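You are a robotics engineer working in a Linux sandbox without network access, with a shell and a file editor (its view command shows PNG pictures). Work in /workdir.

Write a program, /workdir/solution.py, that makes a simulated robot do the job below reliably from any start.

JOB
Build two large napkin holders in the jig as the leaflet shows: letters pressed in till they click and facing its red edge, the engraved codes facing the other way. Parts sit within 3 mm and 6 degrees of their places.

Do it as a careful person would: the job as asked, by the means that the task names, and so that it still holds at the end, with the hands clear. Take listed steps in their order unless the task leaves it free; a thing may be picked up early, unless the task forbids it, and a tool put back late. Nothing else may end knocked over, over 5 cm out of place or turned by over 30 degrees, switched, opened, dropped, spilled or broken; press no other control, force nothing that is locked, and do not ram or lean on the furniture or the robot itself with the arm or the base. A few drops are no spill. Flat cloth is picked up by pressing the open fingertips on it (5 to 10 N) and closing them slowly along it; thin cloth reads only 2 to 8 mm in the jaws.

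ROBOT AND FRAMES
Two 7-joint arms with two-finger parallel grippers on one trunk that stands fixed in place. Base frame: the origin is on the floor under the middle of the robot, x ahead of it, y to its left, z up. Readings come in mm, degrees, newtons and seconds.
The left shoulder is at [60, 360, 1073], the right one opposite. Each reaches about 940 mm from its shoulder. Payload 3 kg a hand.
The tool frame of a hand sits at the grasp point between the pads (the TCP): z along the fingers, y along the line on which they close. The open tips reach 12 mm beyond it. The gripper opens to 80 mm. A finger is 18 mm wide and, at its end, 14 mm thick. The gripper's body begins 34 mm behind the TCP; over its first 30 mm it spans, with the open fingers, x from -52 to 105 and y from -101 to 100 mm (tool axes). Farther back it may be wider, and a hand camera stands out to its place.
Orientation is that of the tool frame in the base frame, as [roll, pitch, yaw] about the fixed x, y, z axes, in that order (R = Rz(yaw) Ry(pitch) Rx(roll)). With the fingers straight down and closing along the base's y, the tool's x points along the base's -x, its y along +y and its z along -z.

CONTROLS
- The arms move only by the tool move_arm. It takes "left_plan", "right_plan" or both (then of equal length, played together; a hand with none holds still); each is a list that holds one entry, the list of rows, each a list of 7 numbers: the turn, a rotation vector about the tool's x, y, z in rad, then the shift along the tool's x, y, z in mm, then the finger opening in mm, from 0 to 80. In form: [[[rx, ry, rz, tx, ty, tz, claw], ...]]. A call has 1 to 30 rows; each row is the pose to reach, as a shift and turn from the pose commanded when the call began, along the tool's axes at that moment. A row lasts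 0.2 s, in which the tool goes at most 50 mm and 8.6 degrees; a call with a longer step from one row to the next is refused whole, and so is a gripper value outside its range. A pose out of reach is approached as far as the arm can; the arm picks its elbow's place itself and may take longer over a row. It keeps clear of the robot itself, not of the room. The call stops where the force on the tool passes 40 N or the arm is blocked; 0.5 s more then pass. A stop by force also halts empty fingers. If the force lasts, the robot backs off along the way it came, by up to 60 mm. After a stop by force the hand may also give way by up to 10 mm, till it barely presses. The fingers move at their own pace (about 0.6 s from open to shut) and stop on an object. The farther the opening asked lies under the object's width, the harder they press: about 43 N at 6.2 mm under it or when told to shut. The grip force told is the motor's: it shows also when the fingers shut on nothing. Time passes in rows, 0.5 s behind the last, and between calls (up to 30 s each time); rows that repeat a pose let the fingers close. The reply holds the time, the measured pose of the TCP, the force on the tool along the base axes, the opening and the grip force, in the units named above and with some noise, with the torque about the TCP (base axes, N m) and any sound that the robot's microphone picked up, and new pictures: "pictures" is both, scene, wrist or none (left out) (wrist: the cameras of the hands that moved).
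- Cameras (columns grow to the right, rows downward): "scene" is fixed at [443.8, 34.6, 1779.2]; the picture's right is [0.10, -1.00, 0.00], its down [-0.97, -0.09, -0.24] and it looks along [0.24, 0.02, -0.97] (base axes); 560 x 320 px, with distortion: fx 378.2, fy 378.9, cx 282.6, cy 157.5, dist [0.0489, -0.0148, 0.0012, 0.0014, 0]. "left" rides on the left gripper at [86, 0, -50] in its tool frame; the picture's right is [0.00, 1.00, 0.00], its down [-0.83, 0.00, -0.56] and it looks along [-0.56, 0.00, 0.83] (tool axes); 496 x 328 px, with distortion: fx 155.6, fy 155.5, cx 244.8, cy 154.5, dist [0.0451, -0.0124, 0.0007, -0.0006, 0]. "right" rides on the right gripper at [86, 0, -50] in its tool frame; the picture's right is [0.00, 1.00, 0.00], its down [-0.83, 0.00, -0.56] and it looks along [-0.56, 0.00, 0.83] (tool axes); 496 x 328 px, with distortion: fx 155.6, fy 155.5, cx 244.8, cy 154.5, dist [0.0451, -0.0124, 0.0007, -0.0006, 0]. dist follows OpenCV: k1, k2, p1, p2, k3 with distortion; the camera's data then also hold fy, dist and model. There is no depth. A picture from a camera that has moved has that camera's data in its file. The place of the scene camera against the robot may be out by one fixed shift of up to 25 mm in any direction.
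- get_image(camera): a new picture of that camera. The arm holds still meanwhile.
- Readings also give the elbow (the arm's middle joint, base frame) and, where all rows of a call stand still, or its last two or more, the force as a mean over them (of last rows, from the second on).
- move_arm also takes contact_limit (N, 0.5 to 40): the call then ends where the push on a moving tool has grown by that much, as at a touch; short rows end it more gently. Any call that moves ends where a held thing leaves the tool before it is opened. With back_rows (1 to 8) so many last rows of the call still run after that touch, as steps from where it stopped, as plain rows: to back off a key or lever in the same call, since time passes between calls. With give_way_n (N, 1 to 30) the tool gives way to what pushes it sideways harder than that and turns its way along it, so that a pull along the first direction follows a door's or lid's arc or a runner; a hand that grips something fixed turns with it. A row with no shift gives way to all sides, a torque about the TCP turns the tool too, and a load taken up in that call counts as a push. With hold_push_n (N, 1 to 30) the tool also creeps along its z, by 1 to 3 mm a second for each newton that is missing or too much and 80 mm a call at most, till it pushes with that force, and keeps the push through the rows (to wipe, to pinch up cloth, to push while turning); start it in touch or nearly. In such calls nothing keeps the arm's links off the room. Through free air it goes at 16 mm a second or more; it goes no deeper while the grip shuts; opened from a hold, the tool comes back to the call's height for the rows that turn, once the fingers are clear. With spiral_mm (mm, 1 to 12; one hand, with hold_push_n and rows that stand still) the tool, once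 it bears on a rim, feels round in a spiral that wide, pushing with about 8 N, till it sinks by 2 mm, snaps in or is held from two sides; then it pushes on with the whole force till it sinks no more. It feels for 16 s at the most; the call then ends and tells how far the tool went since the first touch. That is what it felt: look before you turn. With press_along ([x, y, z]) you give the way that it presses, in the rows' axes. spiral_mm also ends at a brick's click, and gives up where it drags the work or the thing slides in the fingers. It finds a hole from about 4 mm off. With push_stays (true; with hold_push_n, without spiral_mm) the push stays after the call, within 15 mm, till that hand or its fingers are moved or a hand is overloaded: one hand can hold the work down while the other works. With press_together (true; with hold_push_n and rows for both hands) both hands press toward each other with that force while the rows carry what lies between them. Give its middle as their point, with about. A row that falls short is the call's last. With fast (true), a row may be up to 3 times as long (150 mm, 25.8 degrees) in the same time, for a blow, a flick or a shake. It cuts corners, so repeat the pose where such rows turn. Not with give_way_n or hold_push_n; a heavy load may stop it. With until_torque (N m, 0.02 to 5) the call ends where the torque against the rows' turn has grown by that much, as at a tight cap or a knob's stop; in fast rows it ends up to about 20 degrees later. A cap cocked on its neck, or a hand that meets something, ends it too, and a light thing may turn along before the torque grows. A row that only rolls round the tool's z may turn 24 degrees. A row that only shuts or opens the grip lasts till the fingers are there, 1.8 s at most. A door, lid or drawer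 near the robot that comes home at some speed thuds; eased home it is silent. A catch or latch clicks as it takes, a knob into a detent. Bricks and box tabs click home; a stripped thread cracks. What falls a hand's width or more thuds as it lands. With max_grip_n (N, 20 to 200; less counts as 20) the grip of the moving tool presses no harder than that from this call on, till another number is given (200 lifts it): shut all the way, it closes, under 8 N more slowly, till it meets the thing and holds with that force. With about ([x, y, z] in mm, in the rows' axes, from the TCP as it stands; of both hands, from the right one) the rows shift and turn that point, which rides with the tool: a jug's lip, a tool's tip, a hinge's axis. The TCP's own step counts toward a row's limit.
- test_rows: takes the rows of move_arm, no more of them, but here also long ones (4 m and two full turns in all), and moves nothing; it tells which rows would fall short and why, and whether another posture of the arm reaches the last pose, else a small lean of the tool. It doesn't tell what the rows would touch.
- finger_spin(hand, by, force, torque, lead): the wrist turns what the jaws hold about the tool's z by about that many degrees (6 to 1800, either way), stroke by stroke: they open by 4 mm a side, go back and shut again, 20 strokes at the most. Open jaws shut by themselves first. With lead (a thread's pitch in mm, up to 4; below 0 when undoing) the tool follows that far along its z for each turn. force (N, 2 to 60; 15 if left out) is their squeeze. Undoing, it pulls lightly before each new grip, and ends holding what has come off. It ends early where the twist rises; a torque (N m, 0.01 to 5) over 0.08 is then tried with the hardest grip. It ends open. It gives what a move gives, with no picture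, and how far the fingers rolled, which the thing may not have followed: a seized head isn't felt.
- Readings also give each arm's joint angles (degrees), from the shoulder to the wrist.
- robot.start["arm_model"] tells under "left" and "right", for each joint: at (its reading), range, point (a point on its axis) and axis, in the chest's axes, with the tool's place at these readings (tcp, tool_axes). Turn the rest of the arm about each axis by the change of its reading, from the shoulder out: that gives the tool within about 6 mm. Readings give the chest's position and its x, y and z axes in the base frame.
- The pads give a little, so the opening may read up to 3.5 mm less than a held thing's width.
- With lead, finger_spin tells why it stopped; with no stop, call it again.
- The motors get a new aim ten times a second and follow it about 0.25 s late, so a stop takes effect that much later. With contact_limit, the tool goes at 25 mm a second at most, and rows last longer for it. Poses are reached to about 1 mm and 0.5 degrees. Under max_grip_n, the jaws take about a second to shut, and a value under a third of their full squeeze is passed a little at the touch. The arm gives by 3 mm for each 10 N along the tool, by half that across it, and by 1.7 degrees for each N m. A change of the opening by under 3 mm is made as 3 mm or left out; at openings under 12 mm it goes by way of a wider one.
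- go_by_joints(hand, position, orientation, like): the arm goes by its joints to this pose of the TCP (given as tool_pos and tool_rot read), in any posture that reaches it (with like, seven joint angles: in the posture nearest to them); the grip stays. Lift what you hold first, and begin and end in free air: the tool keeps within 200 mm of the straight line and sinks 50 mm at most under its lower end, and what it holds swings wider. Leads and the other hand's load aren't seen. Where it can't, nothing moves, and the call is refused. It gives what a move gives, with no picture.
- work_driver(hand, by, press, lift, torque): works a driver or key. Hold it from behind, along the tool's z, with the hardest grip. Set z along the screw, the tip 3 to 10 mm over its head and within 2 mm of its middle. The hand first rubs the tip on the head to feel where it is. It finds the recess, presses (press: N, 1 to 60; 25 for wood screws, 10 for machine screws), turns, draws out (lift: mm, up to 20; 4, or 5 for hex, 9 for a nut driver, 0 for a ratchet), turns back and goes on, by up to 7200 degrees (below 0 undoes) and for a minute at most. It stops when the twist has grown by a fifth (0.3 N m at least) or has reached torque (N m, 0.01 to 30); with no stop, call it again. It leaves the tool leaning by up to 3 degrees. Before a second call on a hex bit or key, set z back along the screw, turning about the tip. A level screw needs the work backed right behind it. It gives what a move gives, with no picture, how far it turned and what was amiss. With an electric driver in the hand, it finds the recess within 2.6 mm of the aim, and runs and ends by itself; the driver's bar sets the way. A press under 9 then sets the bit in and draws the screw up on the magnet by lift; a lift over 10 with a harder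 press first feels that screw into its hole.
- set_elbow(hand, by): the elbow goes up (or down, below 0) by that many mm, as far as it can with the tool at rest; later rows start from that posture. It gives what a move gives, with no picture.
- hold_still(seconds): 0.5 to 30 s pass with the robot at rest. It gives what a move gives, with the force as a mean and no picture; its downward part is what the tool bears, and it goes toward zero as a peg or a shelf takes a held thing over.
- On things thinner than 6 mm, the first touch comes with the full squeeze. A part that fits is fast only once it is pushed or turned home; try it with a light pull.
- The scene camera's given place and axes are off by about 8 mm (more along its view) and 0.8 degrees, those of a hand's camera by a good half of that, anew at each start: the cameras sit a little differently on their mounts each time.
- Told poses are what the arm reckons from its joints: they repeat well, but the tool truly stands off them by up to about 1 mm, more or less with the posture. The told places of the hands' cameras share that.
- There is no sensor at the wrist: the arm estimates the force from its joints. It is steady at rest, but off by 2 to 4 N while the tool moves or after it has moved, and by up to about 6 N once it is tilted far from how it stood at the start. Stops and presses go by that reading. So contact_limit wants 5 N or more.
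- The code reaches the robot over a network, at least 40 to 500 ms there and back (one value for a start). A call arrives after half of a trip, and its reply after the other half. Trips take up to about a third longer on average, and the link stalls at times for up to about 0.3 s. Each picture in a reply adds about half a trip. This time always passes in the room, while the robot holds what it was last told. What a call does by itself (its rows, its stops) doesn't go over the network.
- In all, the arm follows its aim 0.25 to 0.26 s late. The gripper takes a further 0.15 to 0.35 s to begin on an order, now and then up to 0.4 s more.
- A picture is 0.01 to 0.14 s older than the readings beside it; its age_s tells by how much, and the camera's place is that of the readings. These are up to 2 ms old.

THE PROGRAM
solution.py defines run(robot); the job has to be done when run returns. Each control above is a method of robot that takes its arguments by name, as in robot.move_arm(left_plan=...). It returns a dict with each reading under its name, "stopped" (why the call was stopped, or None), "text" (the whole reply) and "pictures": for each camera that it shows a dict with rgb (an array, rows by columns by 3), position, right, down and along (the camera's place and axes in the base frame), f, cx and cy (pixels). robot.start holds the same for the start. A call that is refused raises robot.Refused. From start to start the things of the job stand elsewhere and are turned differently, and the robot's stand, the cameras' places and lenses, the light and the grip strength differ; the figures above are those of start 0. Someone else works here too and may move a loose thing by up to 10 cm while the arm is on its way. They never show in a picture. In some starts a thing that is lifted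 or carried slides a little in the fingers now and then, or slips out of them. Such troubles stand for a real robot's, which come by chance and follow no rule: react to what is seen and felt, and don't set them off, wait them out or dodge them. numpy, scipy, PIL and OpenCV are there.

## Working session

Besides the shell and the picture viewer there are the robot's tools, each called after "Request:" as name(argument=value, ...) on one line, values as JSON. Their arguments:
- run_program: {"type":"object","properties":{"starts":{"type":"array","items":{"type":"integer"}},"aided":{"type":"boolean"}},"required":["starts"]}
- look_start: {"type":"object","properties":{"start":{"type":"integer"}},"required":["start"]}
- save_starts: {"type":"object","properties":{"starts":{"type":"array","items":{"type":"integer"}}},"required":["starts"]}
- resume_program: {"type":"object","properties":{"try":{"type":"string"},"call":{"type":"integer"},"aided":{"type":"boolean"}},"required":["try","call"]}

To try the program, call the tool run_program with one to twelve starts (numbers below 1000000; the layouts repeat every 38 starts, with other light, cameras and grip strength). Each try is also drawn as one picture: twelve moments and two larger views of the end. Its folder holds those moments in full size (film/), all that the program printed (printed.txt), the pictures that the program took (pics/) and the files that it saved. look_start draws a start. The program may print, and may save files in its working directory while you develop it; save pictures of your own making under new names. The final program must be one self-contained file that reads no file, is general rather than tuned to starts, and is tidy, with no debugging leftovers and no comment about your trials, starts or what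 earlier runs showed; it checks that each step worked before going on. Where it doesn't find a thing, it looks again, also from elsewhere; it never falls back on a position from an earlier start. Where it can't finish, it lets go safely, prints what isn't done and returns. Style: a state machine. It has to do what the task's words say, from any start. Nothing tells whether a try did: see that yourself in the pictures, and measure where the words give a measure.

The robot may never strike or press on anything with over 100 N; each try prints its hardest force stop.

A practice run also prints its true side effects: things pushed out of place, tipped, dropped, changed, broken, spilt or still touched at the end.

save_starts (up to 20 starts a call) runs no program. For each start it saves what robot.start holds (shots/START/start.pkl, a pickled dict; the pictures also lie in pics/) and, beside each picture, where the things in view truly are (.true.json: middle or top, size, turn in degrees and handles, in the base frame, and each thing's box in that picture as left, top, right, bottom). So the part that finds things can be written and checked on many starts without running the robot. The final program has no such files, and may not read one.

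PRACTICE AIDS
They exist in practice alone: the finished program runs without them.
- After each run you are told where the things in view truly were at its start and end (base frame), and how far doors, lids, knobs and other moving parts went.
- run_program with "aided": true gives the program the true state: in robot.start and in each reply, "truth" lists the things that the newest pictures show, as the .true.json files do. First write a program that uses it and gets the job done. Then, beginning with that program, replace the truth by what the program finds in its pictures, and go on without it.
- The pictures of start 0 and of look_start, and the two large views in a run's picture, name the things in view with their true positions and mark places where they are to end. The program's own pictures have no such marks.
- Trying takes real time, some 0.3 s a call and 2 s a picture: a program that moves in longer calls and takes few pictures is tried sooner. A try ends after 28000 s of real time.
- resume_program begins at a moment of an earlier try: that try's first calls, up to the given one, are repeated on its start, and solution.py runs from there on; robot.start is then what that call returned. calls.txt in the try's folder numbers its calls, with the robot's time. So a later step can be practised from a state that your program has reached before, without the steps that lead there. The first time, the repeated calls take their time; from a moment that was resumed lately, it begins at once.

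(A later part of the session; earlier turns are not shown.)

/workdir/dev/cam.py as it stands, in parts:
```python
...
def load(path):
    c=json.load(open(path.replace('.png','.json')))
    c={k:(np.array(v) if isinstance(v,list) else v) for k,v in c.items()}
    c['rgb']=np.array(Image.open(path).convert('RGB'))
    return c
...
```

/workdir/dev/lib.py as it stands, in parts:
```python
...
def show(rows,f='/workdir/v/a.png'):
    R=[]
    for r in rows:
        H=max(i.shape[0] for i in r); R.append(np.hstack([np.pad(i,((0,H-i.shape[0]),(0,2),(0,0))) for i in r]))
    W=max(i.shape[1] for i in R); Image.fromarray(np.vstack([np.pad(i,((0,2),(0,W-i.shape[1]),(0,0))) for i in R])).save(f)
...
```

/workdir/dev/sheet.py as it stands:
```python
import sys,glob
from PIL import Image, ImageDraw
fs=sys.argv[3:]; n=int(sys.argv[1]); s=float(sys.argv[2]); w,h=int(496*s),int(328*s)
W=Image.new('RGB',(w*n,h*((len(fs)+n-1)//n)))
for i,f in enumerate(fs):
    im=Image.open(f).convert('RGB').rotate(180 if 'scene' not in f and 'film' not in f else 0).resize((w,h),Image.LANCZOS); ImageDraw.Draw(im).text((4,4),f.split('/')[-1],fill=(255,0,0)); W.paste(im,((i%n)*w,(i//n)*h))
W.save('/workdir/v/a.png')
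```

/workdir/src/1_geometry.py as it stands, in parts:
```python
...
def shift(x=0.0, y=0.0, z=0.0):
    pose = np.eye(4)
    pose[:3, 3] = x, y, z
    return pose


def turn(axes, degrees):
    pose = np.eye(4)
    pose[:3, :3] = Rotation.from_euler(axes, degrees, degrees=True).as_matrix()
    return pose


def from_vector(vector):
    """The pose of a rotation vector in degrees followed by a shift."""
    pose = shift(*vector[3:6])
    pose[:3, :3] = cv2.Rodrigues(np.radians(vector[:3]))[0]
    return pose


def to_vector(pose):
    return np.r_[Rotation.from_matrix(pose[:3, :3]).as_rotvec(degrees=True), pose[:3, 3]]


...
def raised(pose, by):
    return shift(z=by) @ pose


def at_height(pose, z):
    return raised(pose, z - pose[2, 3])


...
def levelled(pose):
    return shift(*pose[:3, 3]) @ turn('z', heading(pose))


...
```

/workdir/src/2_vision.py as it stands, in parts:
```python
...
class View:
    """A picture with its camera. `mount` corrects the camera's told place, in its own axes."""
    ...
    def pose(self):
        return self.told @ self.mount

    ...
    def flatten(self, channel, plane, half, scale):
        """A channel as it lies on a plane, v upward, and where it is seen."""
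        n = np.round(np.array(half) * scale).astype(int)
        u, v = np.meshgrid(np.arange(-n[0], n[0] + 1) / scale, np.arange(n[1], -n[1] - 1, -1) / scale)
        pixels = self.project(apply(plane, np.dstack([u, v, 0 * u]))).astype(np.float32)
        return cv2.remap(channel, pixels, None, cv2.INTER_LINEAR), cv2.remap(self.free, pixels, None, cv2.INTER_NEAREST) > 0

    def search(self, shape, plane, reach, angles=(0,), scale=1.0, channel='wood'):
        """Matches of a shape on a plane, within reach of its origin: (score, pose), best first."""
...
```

View /workdir/v/a.png

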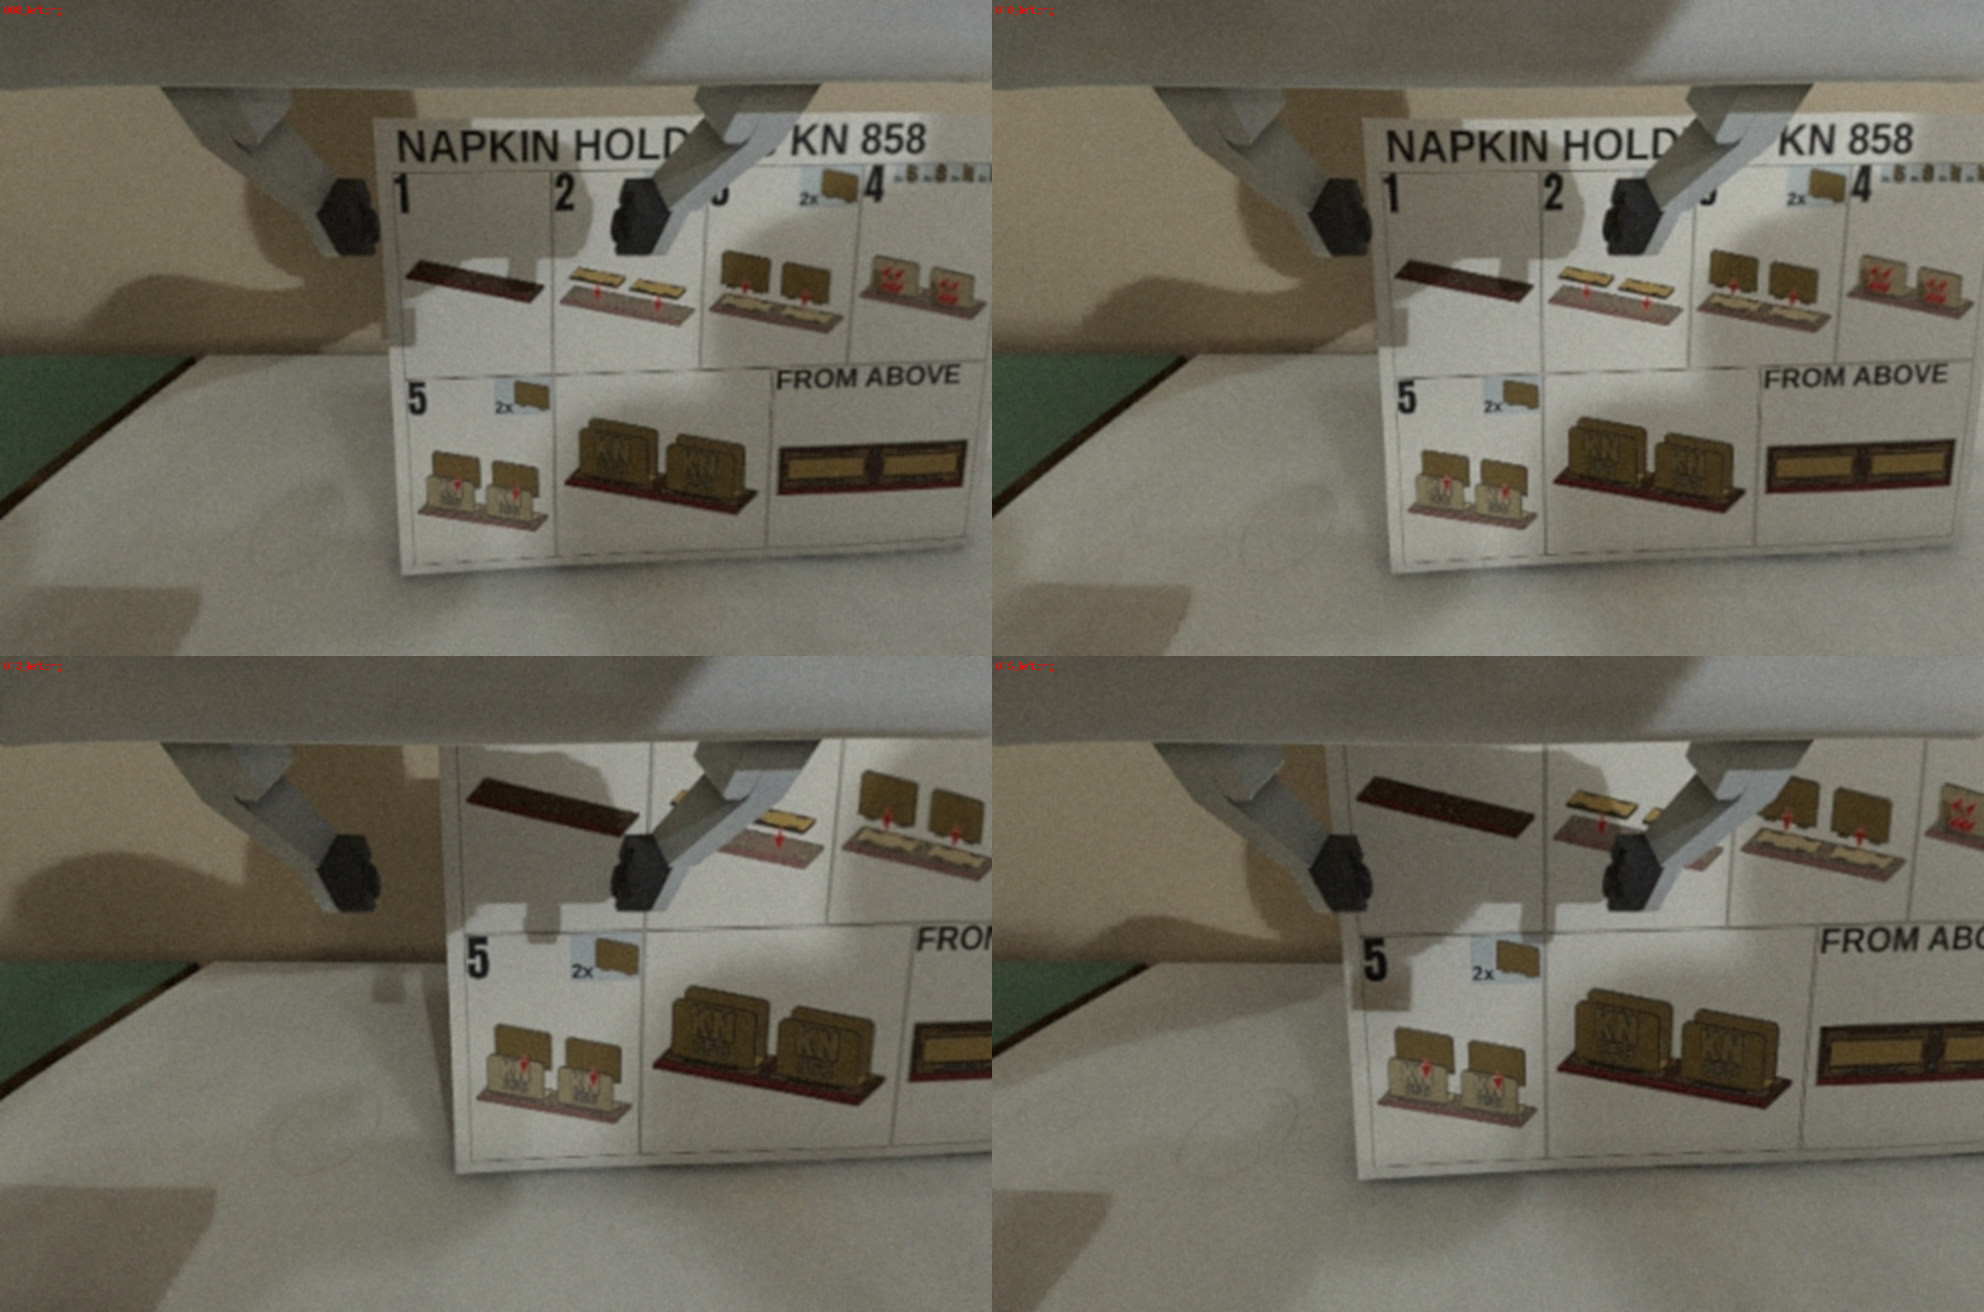

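```bash
cd /workdir && python3 - <<'E'
import json,glob,collections
d=collections.defaultdict(list)
for s in range(38):
    th=[]
    for f in glob.glob(f'shots/{s}/pics/*.true.json'): th+=json.load(open(f))['things']
    ft=sorted({tuple(t['centre']) for t in th if 'foot' in t['name']})
    d[(ft[0][0],(ft[0][1]+ft[-1][1])/2 if len(ft)==2 else None)].append(s)
for k in sorted(d,key=str): print(k,d[k])
import pickle
st=pickle.load(open('shots/36/start.pkl','rb'))
print([k for k in st]); print(json.dumps(st['arm_model']['left'])); print(json.dumps(st['arm_model']['right']))
E
ls runs/010_start36/film; cat dev/e5.py; cat runs/010_start36/printed.txt | head -30
```

```text
(505.0, -45.0) [19, 23, 36]
(505.0, -95.0) [9]
(505.0, 105.0) [5]
(505.0, 5.0) [33]
(555.0, -45.0) [2, 21, 37]
(555.0, -95.0) [32]
(555.0, 105.0) [7, 16]
(555.0, 5.0) [1, 27, 35]
(555.0, 55.0) [22, 31]
(605.0, -45.0) [10, 14, 15, 18, 20]
(605.0, -95.0) [11, 13, 26]
(605.0, 105.0) [12, 28, 29]
(605.0, 5.0) [8, 24]
(605.0, 55.0) [0, 3]
(655.0, -45.0) [6, 25, 34]
(655.0, 5.0) [4, 30]
(655.0, 55.0) [17]
['stopped', 'text', 'time_s', 'left_tool_pos', 'left_tool_rot', 'left_ft_force', 'left_ft_torque', 'left_gripper_width', 'left_gripper_force', 'left_joint angles', 'left_elbow', 'right_tool_pos', 'right_tool_rot', 'right_ft_force', 'right_ft_torque', 'right_gripper_width', 'right_gripper_force', 'right_joint angles', 'right_elbow', 'chest position', 'chest axes', 'pictures', 'arm_model']
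{"at": [9.17, 10.84, 5.77, 112.58, -1.55, 56.61, 15.4], "range": [[-164.0, 164.0], [-99.0, 99.0], [-164.0, 164.0], [6.0, 174.0], [-164.0, 164.0], [-33.0, 179.0], [-209.0, 119.0]], "point": [[60.0, 360.0, 0.0], [60.0, 360.0, 0.0], [118.7, 350.5, 310.4], [196.9, 329.5, 294.9], [550.1, 233.2, 152.7], [550.1, 233.2, 152.7], [635.0, 209.8, 45.7]], "axis": [[0.0, 0.0, -1.0], [0.1593, 0.9872, 0.0], [-0.1856, 0.0299, -0.9822], [0.2559, 0.9665, -0.0189], [-0.8047, 0.2238, 0.5498], [0.2703, 0.9628, 0.0036], [-0.0015, -0.0033, 1.0]], "slides": [false, false, false, false, false, false, false], "tcp": [635.2, 210.1, -54.3], "tool_axes": [[-1.0, 0.0049, -0.0015], [0.0049, 1.0, 0.0034], [0.0015, 0.0033, -1.0]]}
{"at": [5.81, -22.94, 7.07, 142.81, 3.01, 59.97, 10.69], "range": [[-164.0, 164.0], [-99.0, 99.0], [-164.0, 164.0], [6.0, 174.0], [-164.0, 164.0], [-33.0, 179.0], [-209.0, 119.0]], "point": [[60.0, -360.0, 0.0], [60.0, -360.0, 0.0], [-62.5, -372.5, 291.0], [11.4, -354.7, 322.9], [377.8, -280.6, 202.3], [377.8, -280.6, 202.3], [464.4, -264.3, 95.4]], "axis": [[0.0, 0.0, 1.0], [-0.1013, 0.9949, 0.0], [-0.3878, -0.0395, 0.9209], [-0.2133, 0.9758, -0.048], [0.8509, 0.1614, -0.4999], [-0.1878, 0.9822, -0.0025], [0.0011, -0.0023, -1.0]], "slides": [false, false, false, false, false, false, false], "tcp": [464.5, -264.6, -4.6], "tool_axes": [[-1.0, -0.0023, -0.0011], [-0.0023, 1.0, -0.0023], [0.0011, -0.0023, -1.0]]}
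00_0s.png
01_18s.png
02_31s.png
03_50s.png
04_62s.png
05_80s.png
06_92s.png
07_111s.png
08_124s.png
09_147s.png
10_165s.png
11_187s.png
def run(robot):
    L=Arm(robot,'left'); rng=np.random.default_rng(0)
    Rm=ry(-22)@rz(180)@DOWN
    L.go([600,200,950],rz(-90)@DOWN,say=False,claw=0); L.go([740,270,850],Rm,say=False,hold=2)
    def rel(ds):
        L.read(robot.move_arm(left_plan=[[[0,0,0,*map(float,Rm.T@np.array(d)),0] for d in ds]])); return L.p
    p0=L.p.copy(); print('steps',[np.round(rel([(0,.3,0)])-p0,1).tolist() for k in range(7)])
    cmd=np.zeros(3); E={k:[] for k in ('plain','wig','wig2','it1','it2','it3')}
    for k in range(8):
        t=rng.normal(0,8,3); E['plain'].append(rel([t-cmd]*2)-t); cmd=t
        a=np.arange(12); W=np.c_[np.cos(a*2.1),np.sin(a*2.1),np.cos(a*3.14)]*(2.5*(1-a/12))[:,None]
        E['wig'].append(rel(list(W)+[np.zeros(3)])-t)
        t=rng.normal(0,8,3); rel([t-cmd]*2); cmd=t
        a=np.arange(28); W=np.c_[np.cos(a*1.2),np.sin(a*1.2),np.cos(a*.8)]*(2*(1-a/28))[:,None]
        E['wig2'].append(rel(list(W)+[np.zeros(3)])-t)
    m=np.mean(E['wig2'],0)
    for k in range(8):
        t=rng.normal(0,8,3); rel([t-cmd]*2); cmd=t
        for n in ('it1','it2','it3'):
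            d=(t+m-L.p)*.8; cmd=cmd+d; E[n].append(rel([d]*2)-t)
    for k,v in E.items(): print(k,np.round(np.mean(v,0)-m,2),np.round(np.std(v,0),2))
    L.go([540,60,850],Rm,say=False)
    for k in range(4):
        L.go([542,60+k,768],Rm,say=False,hold=1); L.go([542,60+k,750],Rm,say=False,v=2,contact_limit=5); z=L.p[2]
        o=[]
        for j in range(4): rel([(0,0,-1)]*3); o.append((float(L.p[2]),float(L.F[2])))
        print(z,o)
    L.go([542,60,768],Rm,say=False,hold=1)
    r=robot.move_arm(left_plan=[[[0,0,0,0,0,0,0]]*8],hold_push_n=6,press_along=list(map(float,Rm.T@[0,0,-1]))); L.read(r); print(r['text'][:150],r['stopped'],[k for k in r if 'left' not in k and 'right' not in k])
    L.go([542,60,800],Rm,say=False,hold=1)
steps [[0.0, 0.0, 0.1], [0.0, 0.0, 0.1], [0.0, 0.0, 0.1], [0.0, 1.2, 0.1], [0.0, 1.2, 0.1], [0.0, 1.2, 0.1], [0.0, 1.2, 0.1]]
plain [-0.2  -0.01  0.04] [0.18 0.39 0.31]
wig [-0.19  0.07  0.1 ] [0.2  0.19 0.26]
wig2 [0. 0. 0.] [0.35 0.27 0.25]
it1 [-0.   -0.    0.13] [0.35 0.43 0.21]
it2 [-0.15 -0.08  0.12] [0.46 0.53 0.23]
it3 [ 0.14 -0.09 -0.13] [0.34 0.51 0.41]
760.5 [(760.5, 6.0), (760.5, 8.3), (760.4, 10.7), (760.5, 12.7)]
760.4 [(760.4, 3.4), (760.4, 5.8), (760.4, 8.0), (760.4, 10.4)]
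760.5 [(760.5, 4.1), (760.5, 6.5), (760.5, 8.9), (760.5, 11.1)]
760.5 [(760.5, 4.1), (760.5, 6.5), (760.5, 8.8), (760.5, 11.1)]
time_s: 185.6
left_tool_pos: [542.0, 59.7, 760.5]
left_tool_rot: [179.7, -21.9, 0.2]
left_ft_force: [-0.5, -0.8, 7.6]
left_mean force: [-0.18, -0.93,  None ['stopped', 'text', 'time_s', 'chest position', 'chest axes', 'pictures']
```

View /workdir/runs/010_start36/film.png

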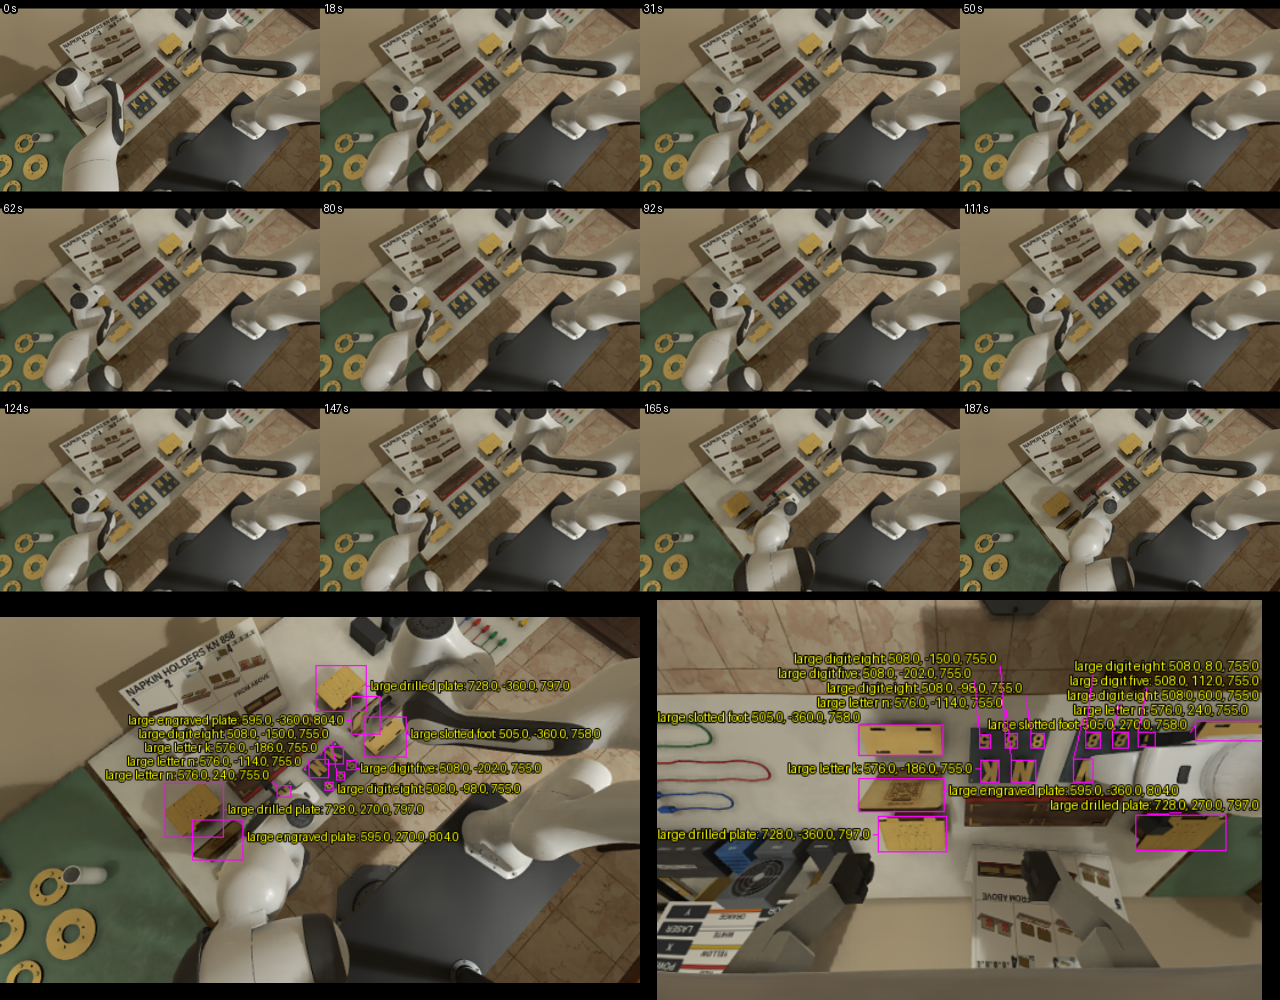

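```bash
cd /workdir && cat > src/3_arm.py <<'E'


# ---------------------------------------------------------------- the arms

class Failed(Exception):
    """A step did not work."""


DOWN = turn('y', 180)           # fingers down, closing along y, the camera toward the robot
REVERSED = turn('x', 180)       # the same with the camera away from the robot


def line(start, end, step=45.0, angle=8.0):
    """Evenly spaced poses after `start`, up to `end`."""
    distance, degrees = gap(start, end)
    count = max(1, int(np.ceil(max(distance / step, degrees / angle))))
    vector = to_vector(inv(start) @ end)
    return [start @ from_vector(vector * k / count) for k in range(1, count + 1)]


class Arm:
    """One arm. `aim` is the pose last commanded and `pose` the one last measured."""

    def __init__(self, robot, side):
        self.robot, self.side = robot, side
        self.sign = 1 if side == 'left' else -1
        self.mount = np.eye(4)
        self.claw = 80.0
        self.read(robot.start)
        self.aim = self.pose

    def read(self, reply):
        self.pose = shift(*reply[f'{self.side}_tool_pos']) @ turn('xyz', reply[f'{self.side}_tool_rot'])
        self.force = np.array(reply[f'{self.side}_ft_force'])
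        self.opening = reply[f'{self.side}_gripper_width']
        self.joints = np.array(reply[f'{self.side}_joint angles'])
        self.stopped, self.text = reply['stopped'], reply['text']

    def rows(self, poses, claws):
        vectors = [to_vector(inv(self.aim) @ pose) for pose in poses]
        return [[[float(x) for x in (*np.radians(v[:3]), *v[3:], claw)] for v, claw in zip(vectors, claws)]]

    def play(self, poses, claws=None, **options):
        """Goes through the poses. False if something stopped the arm on the way."""
        claws = [self.claw] * len(poses) if claws is None else claws
        for k in range(0, len(poses), 20):
            part = poses[k:k + 20]
            self.read(self.robot.move_arm(**{f'{self.side}_plan': self.rows(part, claws[k:k + 20])}, **options))
            self.claw = claws[k:k + 20][-1]
            if self.stopped:
                passed = [p for a, b in zip([self.aim] + part, part) for p in line(a, b, 0.2, 0.2)]
                self.aim = min(passed, key=lambda p: sum(gap(p, self.pose)))
                return False
            self.aim = part[-1]
        return True

    def move(self, *targets, step=45.0, angle=8.0):
        """Goes through free air, and checks that it got there."""
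        poses = [p for a, b in zip((self.aim,) + targets, targets) for p in line(a, b, step, angle)]
        arrived = self.play(poses + poses[-1:])
        distance, degrees = gap(self.aim, self.pose)
        if distance > 2.5 or degrees > 1.5:
            self.aim, arrived = self.pose, False
        if not arrived:
            raise Failed(f'the {self.side} arm did not get to its pose ({self.stopped or "out of reach"})')

    def feel(self, target, limit=6.0, step=2.0):
        """Goes toward the target till it touches. True if it did."""
        return not self.play(line(self.aim, target, step, 2.0), contact_limit=limit)

    def settle(self, target):
        """Comes to rest at the target in a fading wobble, which frees the joints of their friction."""
        wobble = [target @ shift(*(2.0 * (1 - k / 12) * np.array([np.cos(2.1 * k), np.sin(2.1 * k), (-1) ** k]))) for k in range(12)]
        self.move(*wobble, target)

    def grip(self, opening, force=200):
        """Opens or shuts the fingers and gives the opening that they came to."""
        self.play([self.aim] * 3, [opening] * 3, max_grip_n=force)
        return self.opening

    def look(self):
        reply = self.robot.get_image(camera=self.side)
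        self.read(reply)
        return View(reply['pictures'][self.side], self.mount, self.pose, self.opening)
E
cat > dev/dbg.py <<'E'


# ---- debug
import pickle, time
np.set_printoptions(precision=2,suppress=True,linewidth=200)
def desc(p): return np.r_[p[:3,3],Rotation.from_matrix(p[:3,:3]).as_euler('xyz',degrees=True)]
LOG=[]
_look=Arm.look
def look(self):
    reply = self.robot.get_image(camera=self.side); self.read(reply)
    LOG.append(dict(side=self.side,cam=dict(reply['pictures'][self.side]),pose=self.pose,w=self.opening,mount=self.mount,truth=reply.get('truth'),t=reply['time_s']))
    v=View(reply['pictures'][self.side], self.mount, self.pose, self.opening); v.idx=len(LOG)-1; v.truth=reply.get('truth')
    return v
Arm.look=look
def save(): pickle.dump(LOG,open('log.pkl','wb'))
def extra(text):
    return ' | '.join(l for l in text.split('\n') if l.strip() and not any(l.startswith(k) for k in ('time_s','left_','right_','chest')))
def say(a,tag=''):
    print(tag,a.side[0],'aim',desc(a.aim)[:3],'err',a.pose[:3,3]-a.aim[:3,3],'rot',to_vector(a.pose@inv(a.aim))[:3],'F',a.force,'w',a.opening,'q',a.joints.round().astype(int).tolist(),extra(a.text))
E
cat > dev/mk.sh <<'E'
#!/bin/bash
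# mk.sh N file : solution.py from src/1..N + debug + file
cd /workdir; cat src/[1-$1]_*.py dev/dbg.py "${@:2}" > solution.py; python3 -m py_compile solution.py && echo ok
E
chmod +x dev/mk.sh
cat > dev/e6.py <<'E'
def run(robot):
    try: main(robot)
    finally: save()
def main(robot):
    L,R=Arm(robot,'left'),Arm(robot,'right')
    L.mount=from_vector(np.array([.15,.18,.35,-2.78,4.28,-.58]))
    # right hand poses in the air, photographed by the left
    R.move(shift(520,-120,1000)@DOWN)
    V=turn('x',-65)@turn('z',-90)@DOWN
    for z in (1010,1110):
        L.move(shift(520,150,z)@turn('x',-45)@turn('z',-90)@DOWN@turn('z',-90)@turn('z',90)); say(L); L.look()
    for yaw in (45,90,135,180):
        R.move(shift(520,-120,1000)@turn('z',yaw)@DOWN); say(R); L.look()
    R.move(shift(480,-360,1000)@turn('z',90)@DOWN)
    L.move(shift(560,200,1000)@turn('z',-90)@DOWN)
    L.move(shift(560,100,900)@turn('z',-3)@REVERSED@turn('z',-6)@turn('z',6)); say(L)
    T=shift(560,100,900)@turn('y',20)@REVERSED
    L.move(T); say(L)
    for a in (-10,-40,-70):
        L.move(shift(600,100,900)@turn('y',a)@REVERSED); say(L)
    R.move(shift(470,-150,900)@turn('x',45)@turn('z',90)@DOWN); R.look()
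E
dev/mk.sh 3 dev/e6.py
```

```text
ok
```

Request:
run_program(starts=[36])

```text
start 36: the program crashed; ended at 6 s after 3 calls; force stops 0; side effects: none; picture: runs/011_start36/film.png
truly, at the start (base frame, mm): large slotted foot middle [505.0, 270.0, 758.0], turned -90.0 degrees; large engraved plate middle [595.0, 270.0, 804.0], turned -90.0 degrees; large drilled plate middle [728.0, 270.0, 797.0], turned -90.0 degrees; large slotted foot middle [505.0, -360.0, 758.0], turned -90.0 degrees; large engraved plate middle [595.0, -360.0, 804.0], turned -90.0 degrees; large drilled plate middle [728.0, -360.0, 797.0], turned -90.0 degrees; large letter k middle [576.0, 96.0, 755.0], turned -90.0 degrees; large letter n middle [576.0, 24.0, 755.0], turned -90.0 degrees; large digit eight middle [508.0, 60.0, 755.0], turned -90.0 degrees; large digit five middle [508.0, 112.0, 755.0], turned -90.0 degrees; large digit eight middle [508.0, 8.0, 755.0], turned -90.0 degrees; large letter k middle [576.0, -186.0, 755.0], turned -90.0 degrees; large letter n middle [576.0, -114.0, 755.0], turned -90.0 degrees; large digit eight middle [508.0, -98.0, 755.0], turned -90.0 degrees; large digit five middle [508.0, -202.0, 755.0], turned -90.0 degrees; large digit eight middle [508.0, -150.0, 755.0], turned -90.0 degrees
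truly, at the end (base frame, mm): large slotted foot middle [505.0, 270.0, 758.0], turned -90.0 degrees; large engraved plate middle [595.0, 270.0, 804.0], turned -90.0 degrees; large drilled plate middle [728.0, 270.0, 797.0], turned -90.0 degrees; large slotted foot middle [505.0, -360.0, 758.0], turned -90.0 degrees; large engraved plate middle [595.0, -360.0, 804.0], turned -90.0 degrees; large drilled plate middle [728.0, -360.0, 797.0], turned -90.0 degrees; large letter k middle [576.0, 96.0, 755.0], turned -90.0 degrees; large letter n middle [576.0, 24.0, 755.0], turned -90.0 degrees; large digit eight middle [508.0, 60.0, 755.0], turned -90.0 degrees; large digit five middle [508.0, 112.0, 755.0], turned -90.0 degrees; large digit eight middle [508.0, 8.0, 755.0], turned -90.0 degrees; large letter k middle [576.0, -186.0, 755.0], turned -90.0 degrees; large letter n middle [576.0, -114.0, 755.0], turned -90.0 degrees; large digit eight middle [508.0, -98.0, 755.0], turned -90.0 degrees; large digit five middle [508.0, -202.0, 755.0], turned -90.0 degrees; large digit eight middle [508.0, -150.0, 755.0], turned -90.0 degrees
 l aim [ 520.  150. 1010.] err [-0.4  0.1  0.2] rot [-0.2 -0.  -0. ] F [-0.1  0.   1.4] w 80.0 q [8, -4, 6, 138, 61, 53, -118] left joints allow a turn about the tool's z of: [90.0, -230.0]
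Traceback (most recent call last):
  File "solution.py", line 435, in run
    try: main(robot)
         ~~~~^^^^^^^
  File "solution.py", line 444, in main
    L.move(shift(520,150,z)@turn('x',-45)@turn('z',-90)@DOWN@turn('z',-90)@turn('z',90)); say(L); L.look()
                                                                                                  ~~~~~~^^
  File "solution.py", line 424, in look
    reply = self.robot.get_image(camera=self.side); self.read(reply)
                                                    ~~~~~~~~~^^^^^^^
  File "solution.py", line 363, in read
    self.pose = shift(*reply[f'{self.side}_tool_pos']) @ turn('xyz', reply[f'{self.side}_tool_rot'])
                       ~~~~~^^^^^^^^^^^^^^^^^^^^^^^^^
KeyError: 'left_tool_pos'
```

```bash
cd /workdir && python3 - <<'E'
import re
p='src/3_arm.py'; s=open(p).read()
s=s.replace("""        reply = self.robot.get_image(camera=self.side)
        self.read(reply)
        return View(reply['pictures'][self.side], self.mount, self.pose, self.opening)""","""        picture = self.robot.get_image(camera=self.side)['pictures'][self.side]
        return View(picture, self.mount, self.pose, self.opening)""")
open(p,'w').write(s)
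p='dev/dbg.py'; s=open(p).read()
s=s.replace("; self.read(reply)\n","\n").replace(",t=reply['time_s']","")
s=s.replace("('time_s','left_','right_','chest')","('time_s','left_','right_','chest','left joints','right joints')")
open(p,'w').write(s)
E
dev/mk.sh 3 dev/e6.py
```

```text
ok
```

Request:
run_program(starts=[36], aided=true)

```text
start 36: the program ran to its end; ended at 35 s after 22 calls; force stops 0; side effects: none; picture: runs/012_start36/film.png
truly, at the start (base frame, mm): large slotted foot middle [505.0, 270.0, 758.0], turned -90.0 degrees; large engraved plate middle [595.0, 270.0, 804.0], turned -90.0 degrees; large drilled plate middle [728.0, 270.0, 797.0], turned -90.0 degrees; large slotted foot middle [505.0, -360.0, 758.0], turned -90.0 degrees; large engraved plate middle [595.0, -360.0, 804.0], turned -90.0 degrees; large drilled plate middle [728.0, -360.0, 797.0], turned -90.0 degrees; large letter k middle [576.0, 96.0, 755.0], turned -90.0 degrees; large letter n middle [576.0, 24.0, 755.0], turned -90.0 degrees; large digit eight middle [508.0, 60.0, 755.0], turned -90.0 degrees; large digit five middle [508.0, 112.0, 755.0], turned -90.0 degrees; large digit eight middle [508.0, 8.0, 755.0], turned -90.0 degrees; large letter k middle [576.0, -186.0, 755.0], turned -90.0 degrees; large letter n middle [576.0, -114.0, 755.0], turned -90.0 degrees; large digit eight middle [508.0, -98.0, 755.0], turned -90.0 degrees; large digit five middle [508.0, -202.0, 755.0], turned -90.0 degrees; large digit eight middle [508.0, -150.0, 755.0], turned -90.0 degrees
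truly, at the end (base frame, mm): large slotted foot middle [505.0, 270.0, 758.0], turned -90.0 degrees; large engraved plate middle [595.0, 270.0, 804.0], turned -90.0 degrees; large drilled plate middle [728.0, 270.0, 797.0], turned -90.0 degrees; large slotted foot middle [505.0, -360.0, 758.0], turned -90.0 degrees; large engraved plate middle [595.0, -360.0, 804.0], turned -90.0 degrees; large drilled plate middle [728.0, -360.0, 797.0], turned -90.0 degrees; large letter k middle [576.0, 96.0, 755.0], turned -90.0 degrees; large letter n middle [576.0, 24.0, 755.0], turned -90.0 degrees; large digit eight middle [508.0, 60.0, 755.0], turned -90.0 degrees; large digit five middle [508.0, 112.0, 755.0], turned -90.0 degrees; large digit eight middle [508.0, 8.0, 755.0], turned -90.0 degrees; large letter k middle [576.0, -186.0, 755.0], turned -90.0 degrees; large letter n middle [576.0, -114.0, 755.0], turned -90.0 degrees; large digit eight middle [508.0, -98.0, 755.0], turned -90.0 degrees; large digit five middle [508.0, -202.0, 755.0], turned -90.0 degrees; large digit eight middle [508.0, -150.0, 755.0], turned -90.0 degrees
 l aim [ 520.  150. 1010.] err [-0.4  0.1  0.2] rot [-0.2 -0.  -0. ] F [-0.1  0.   1.4] w 80.0 q [8, -4, 6, 138, 61, 53, -118] 
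 l aim [ 520.  150. 1110.] err [-0.3  0.6  0.4] rot [-0.1   0.07  0.13] F [-0.4 -1.2  0.8] w 80.0 q [7, -13, 5, 133, 54, 62, -106] 
 r aim [ 520. -120. 1000.] err [-0.3  0.4 -0.2] rot [-0.  0.  0.] F [-0.4  1.7 -0.2] w 80.0 q [11, 0, 17, 130, 0, 50, -17] 
 r aim [ 520. -120. 1000.] err [-0.3  0.5 -0.2] rot [-0.2 -0.   0.1] F [-0.7  1.1 -2. ] w 80.0 q [11, 0, 17, 130, 0, 50, -62] 
 r aim [ 520. -120. 1000.] err [-0.5 -0.6 -0.1] rot [-0.07  0.07  0.2 ] F [-1.4 -1.2 -0.4] w 80.0 q [11, 0, 17, 130, 0, 50, -108] 
 r aim [ 520. -120. 1000.] err [-0.2  0.2 -0.1] rot [-0.2 -0.   0. ] F [ 0.7  1.4 -1. ] w 80.0 q [11, 0, 17, 130, 0, 50, -152] 
 l aim [560. 100. 900.] err [ 0.4 -0.1 -0.1] rot [-0.01 -0.1   0.1 ] F [-0.5  1.1  0.4] w 80.0 q [6, 18, 22, 124, -10, 40, -148] 
 l aim [560. 100. 900.] err [0.1 0.  0.3] rot [ 0.19 -0.   -0.17] F [-2.3  1.   1.3] w 80.0 q [3, 27, 24, 108, -2, 65, -152] 
 l aim [600. 100. 900.] err [-0.3  0.1  0.7] rot [ 0.  -0.1  0. ] F [0.  0.8 2.2] w 80.0 q [9, 20, 17, 123, -20, 30, -139] 
 l aim [600. 100. 900.] err [ 0.3 -0.4  0.4] rot [-0.08  0.   -0.06] F [ 0.1 -1.6  0.3] w 80.0 q [41, 20, -20, 125, -95, 9, -63] 
 l aim [600. 100. 900.] err [ 0.  -0.5  0.5] rot [-0.07 -0.    0.11] F [0.9 0.7 1.4] w 80.0 q [46, 20, -14, 132, -137, 44, -17]
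```

```bash
cd /workdir && python3 dev/sheet.py 3 1 $(ls runs/012_start36/pics/*.png | grep -v 000_)
```

```text
(no output)
```

View /workdir/v/a.png

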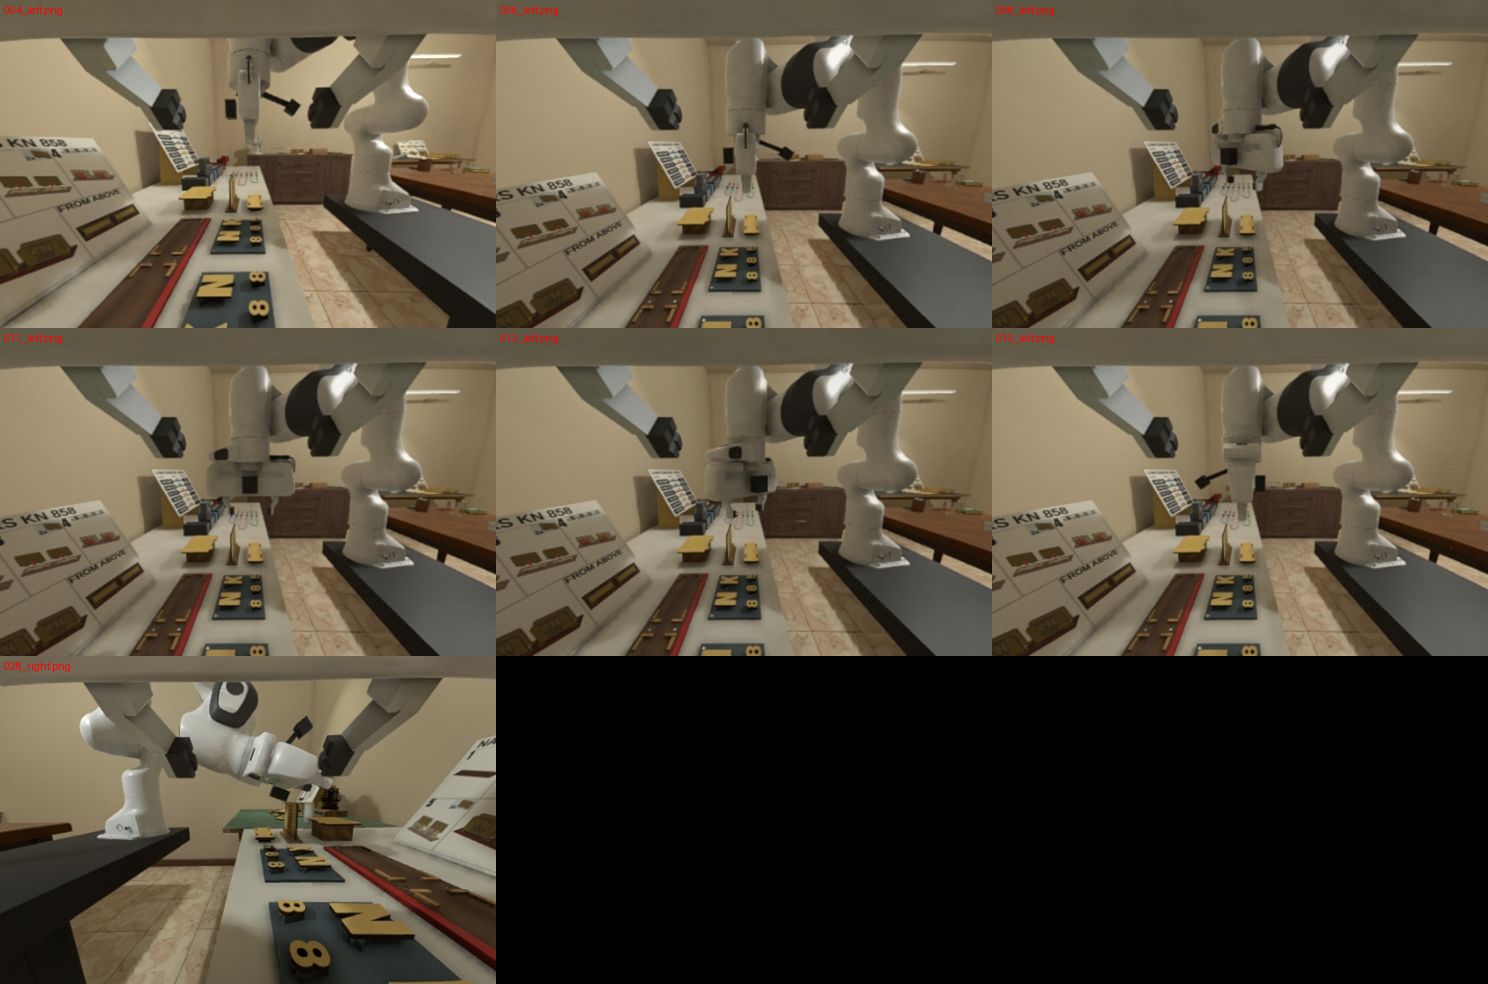

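```bash
cd /workdir && cat >> dev/lib.py <<'E'
def loadlog(run):
    d=glob.glob(f'/workdir/runs/{run}*')[0]; return pickle.load(open(d+'/log.pkl','rb'))
def mkview(l,mount=None): return View(l['cam'],l['mount'] if mount is None else mount,l['pose'],l['w'])
def flat(view,plane,half,s,gain=1.4,step=10,pts=None):
    im,_=view.flatten(view.rgb,plane,half,s); im=Image.fromarray(np.clip(im*255*gain,0,255).astype(np.uint8)); d=ImageDraw.Draw(im); cx,cy=im.width//2,im.height//2
    if step:
        for u in range(-int(half[0])//step*step,int(half[0])+1,step):
            for v in range(-int(half[1])//step*step,int(half[1])+1,step):
                r=1.5 if u==0 or v==0 else .6; d.ellipse([cx+u*s-r,cy-v*s-r,cx+u*s+r,cy-v*s+r],fill=(0,255,255))
            if u%(2*step)==0: d.text((cx+u*s,2),str(u),fill=(255,255,0))
        for v in range(-int(half[1])//step*step,int(half[1])+1,step):
            if v%(2*step)==0: d.text((2,cy-v*s),str(v),fill=(255,255,0))
    if pts is not None:
        for p in pts: d.ellipse([cx+p[0]*s-.8,cy-p[1]*s-.8,cx+p[0]*s+.8,cy-p[1]*s+.8],fill=(255,0,255))
    return np.array(im)
E
python3 - <<'E'
exec(open('/workdir/dev/lib.py').read())
log=loadlog('012')
T=shift(520,-120,1000)
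P=T@shift(0,0,100)@turn('z',180)@turn('x',90)
show([[flat(mkview(log[0]),P,(130,130),2.6),flat(mkview(log[5]),P,(130,130),2.6)],[flat(mkview(log[3]),P,(130,130),2.6),flat(mkview(log[6]),shift(600,100,900)@turn('y',-70)@shift(0,0,100)@turn('x',90),(130,130),2.6)]])
E
```

```text
(no output)
```

View /workdir/v/a.png

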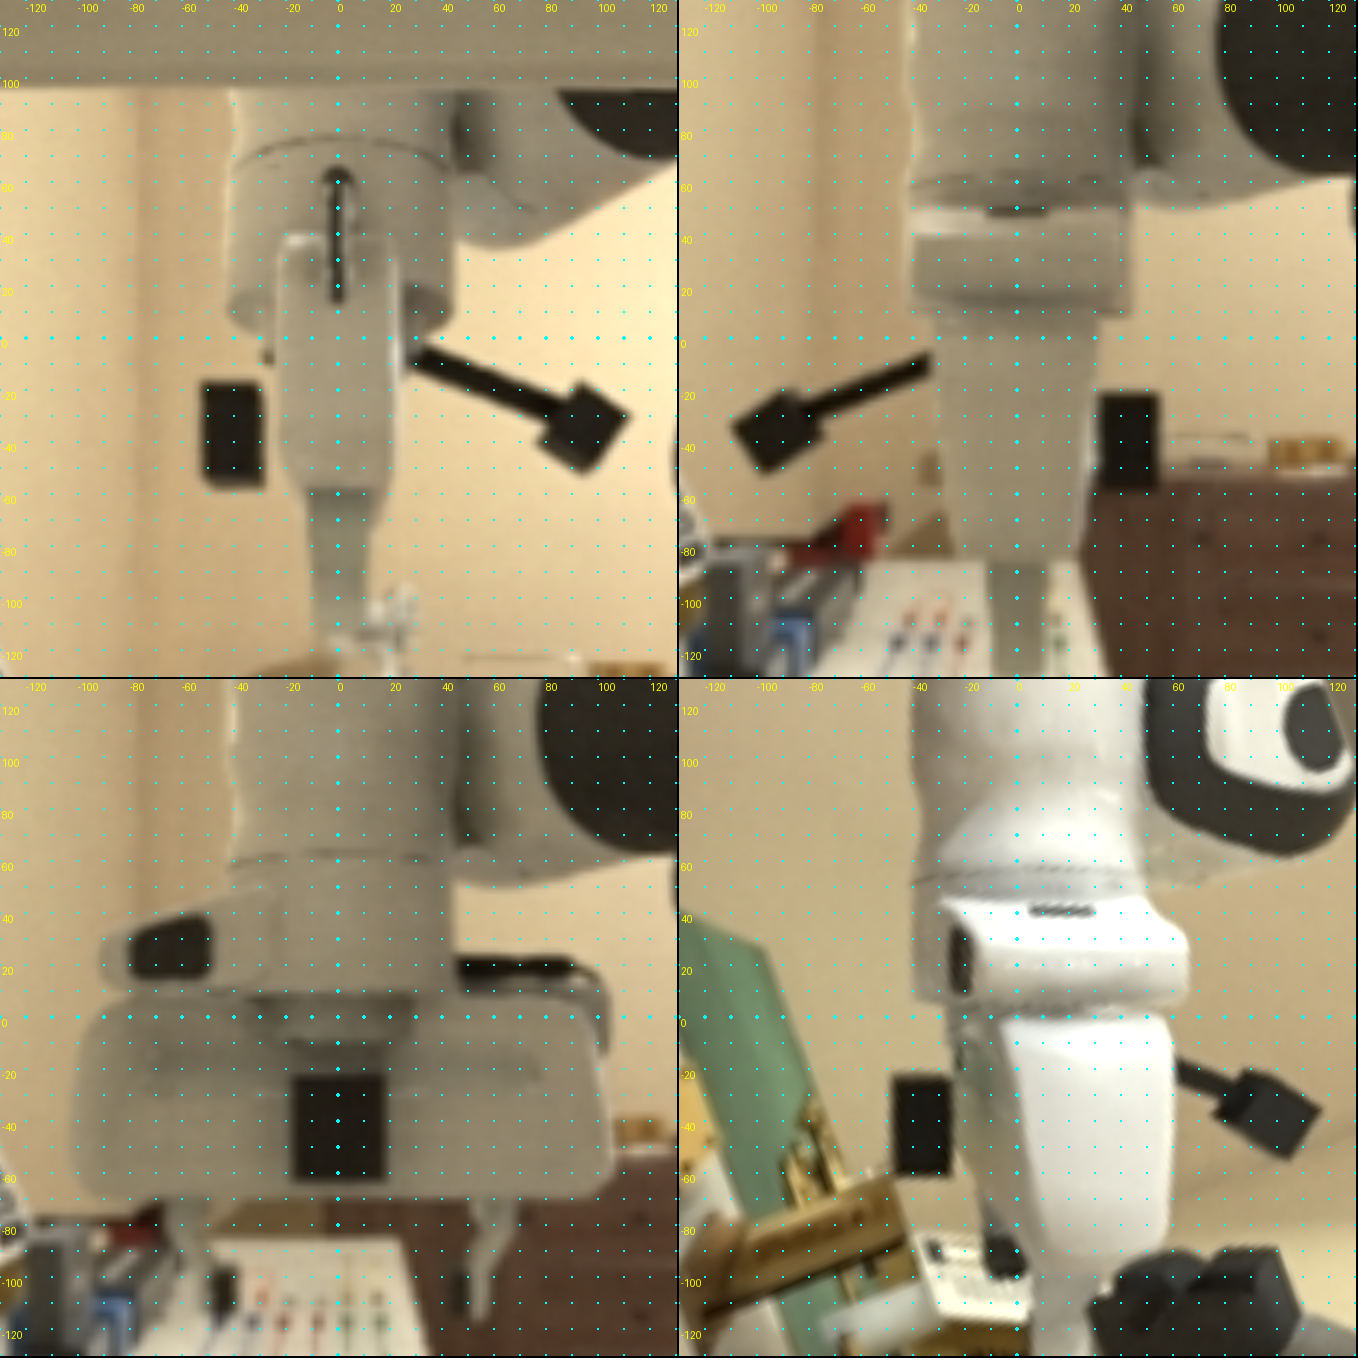

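```bash
cd /workdir && cat > dev/e7.py <<'E'
def run(robot):
    try: main(robot)
    finally: save()
def P(x,y,z): return shift(x,y,z)@turn('z',-90)
def main(robot):
    L,R=Arm(robot,'left'),Arm(robot,'right')
    L.mount=from_vector(np.array([.15,.18,.35,-2.78,4.28,-.58]))
    L.move(shift(600,200,950)@turn('z',-90)@DOWN)
    G=lambda t: turn('z',90)@turn('y',-t)@REVERSED       # tool in the part frame
    for shape,home,hole,width,offs in ((DIGIT_8,P(508,60,760.2),(-23.15,-20.87),20,[(0,0),(.6,0),(-.6,0),(0,.6),(0,-.6),(1.2,0),(-1.2,0),(0,1.2),(0,-1.2),(0,0)]),(LETTER_K,P(576,96,760.2),(-20.32,24.74),35,[(0,0)])):
        L.move(at_height(home@G(22),900)); L.grip(width+25)
        vs=[]
        for d in ((0,-30,45),(0,-50,30)):
            L.move(home@shift(*d)@G(22)); vs.append(L.look())
        f=Fit(shape,vs,vs[0].search(shape,home,10)[0][1],LYING); print('part',desc(f.pose),f.share,f.bloom)
        part=levelled(f.pose); g=shift(0,0,-4.0+12)@G(0)
        L.move(raised(part@g,20)); L.settle(raised(part@g,8)); L.move(part@g); say(L)
        L.grip(0); say(L,'shut'); held=inv(L.pose)@part
        L.move(raised(L.aim,40)); say(L,'up'); v=L.look()
        f=Fit(shape,[v],L.pose@held,LYING); print('in hand',desc(inv(L.pose@held)@f.pose),f.share,f.bloom)
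        held=inv(L.pose)@f.pose
        plate=P(728,270,799.3)
        L.move(at_height(L.aim,900)); L.move(at_height(plate@shift(*hole)@inv(held),900))
        for o in offs:
            L.move(plate@shift(*hole,30)@inv(held)); v=L.look()
            f=Fit(DRILLED,[v],plate,LYING,where=lambda p,t:p[:,0]>999); plate=f.pose; 
            h=Fit(shape,[v],L.pose@held,FLAT); print('plate',desc(plate),f.holes,'slip',desc(inv(L.pose@held)@h.pose),h.share); held=inv(L.pose)@h.pose
            goal=levelled(plate)@shift(*hole)
            L.settle(goal@shift(*o,7)@inv(held)); F0=L.force.copy(); print('offset',o,'true',desc(inv(goal)@L.pose@held))
            last=o is offs[-1]
            for w in np.arange(5,-9 if last else 0.5,-1.0):
                L.play([goal@shift(*o,w)@inv(held)]*3)
                print('   w',w,desc(inv(goal)@L.pose@held)[:3],'F',L.force-F0,L.opening,extra(L.text))
                if L.force[2]-F0[2]>(25 if last else 6): break
            L.look()
        print(L.text)
        L.play([raised(L.aim,5)]*2)
        L.grip(width+6); L.move(raised(L.aim,30)); L.look(); L.move(at_height(L.aim,900))
E
dev/mk.sh 3 dev/e7.py
```

```text
ok
```

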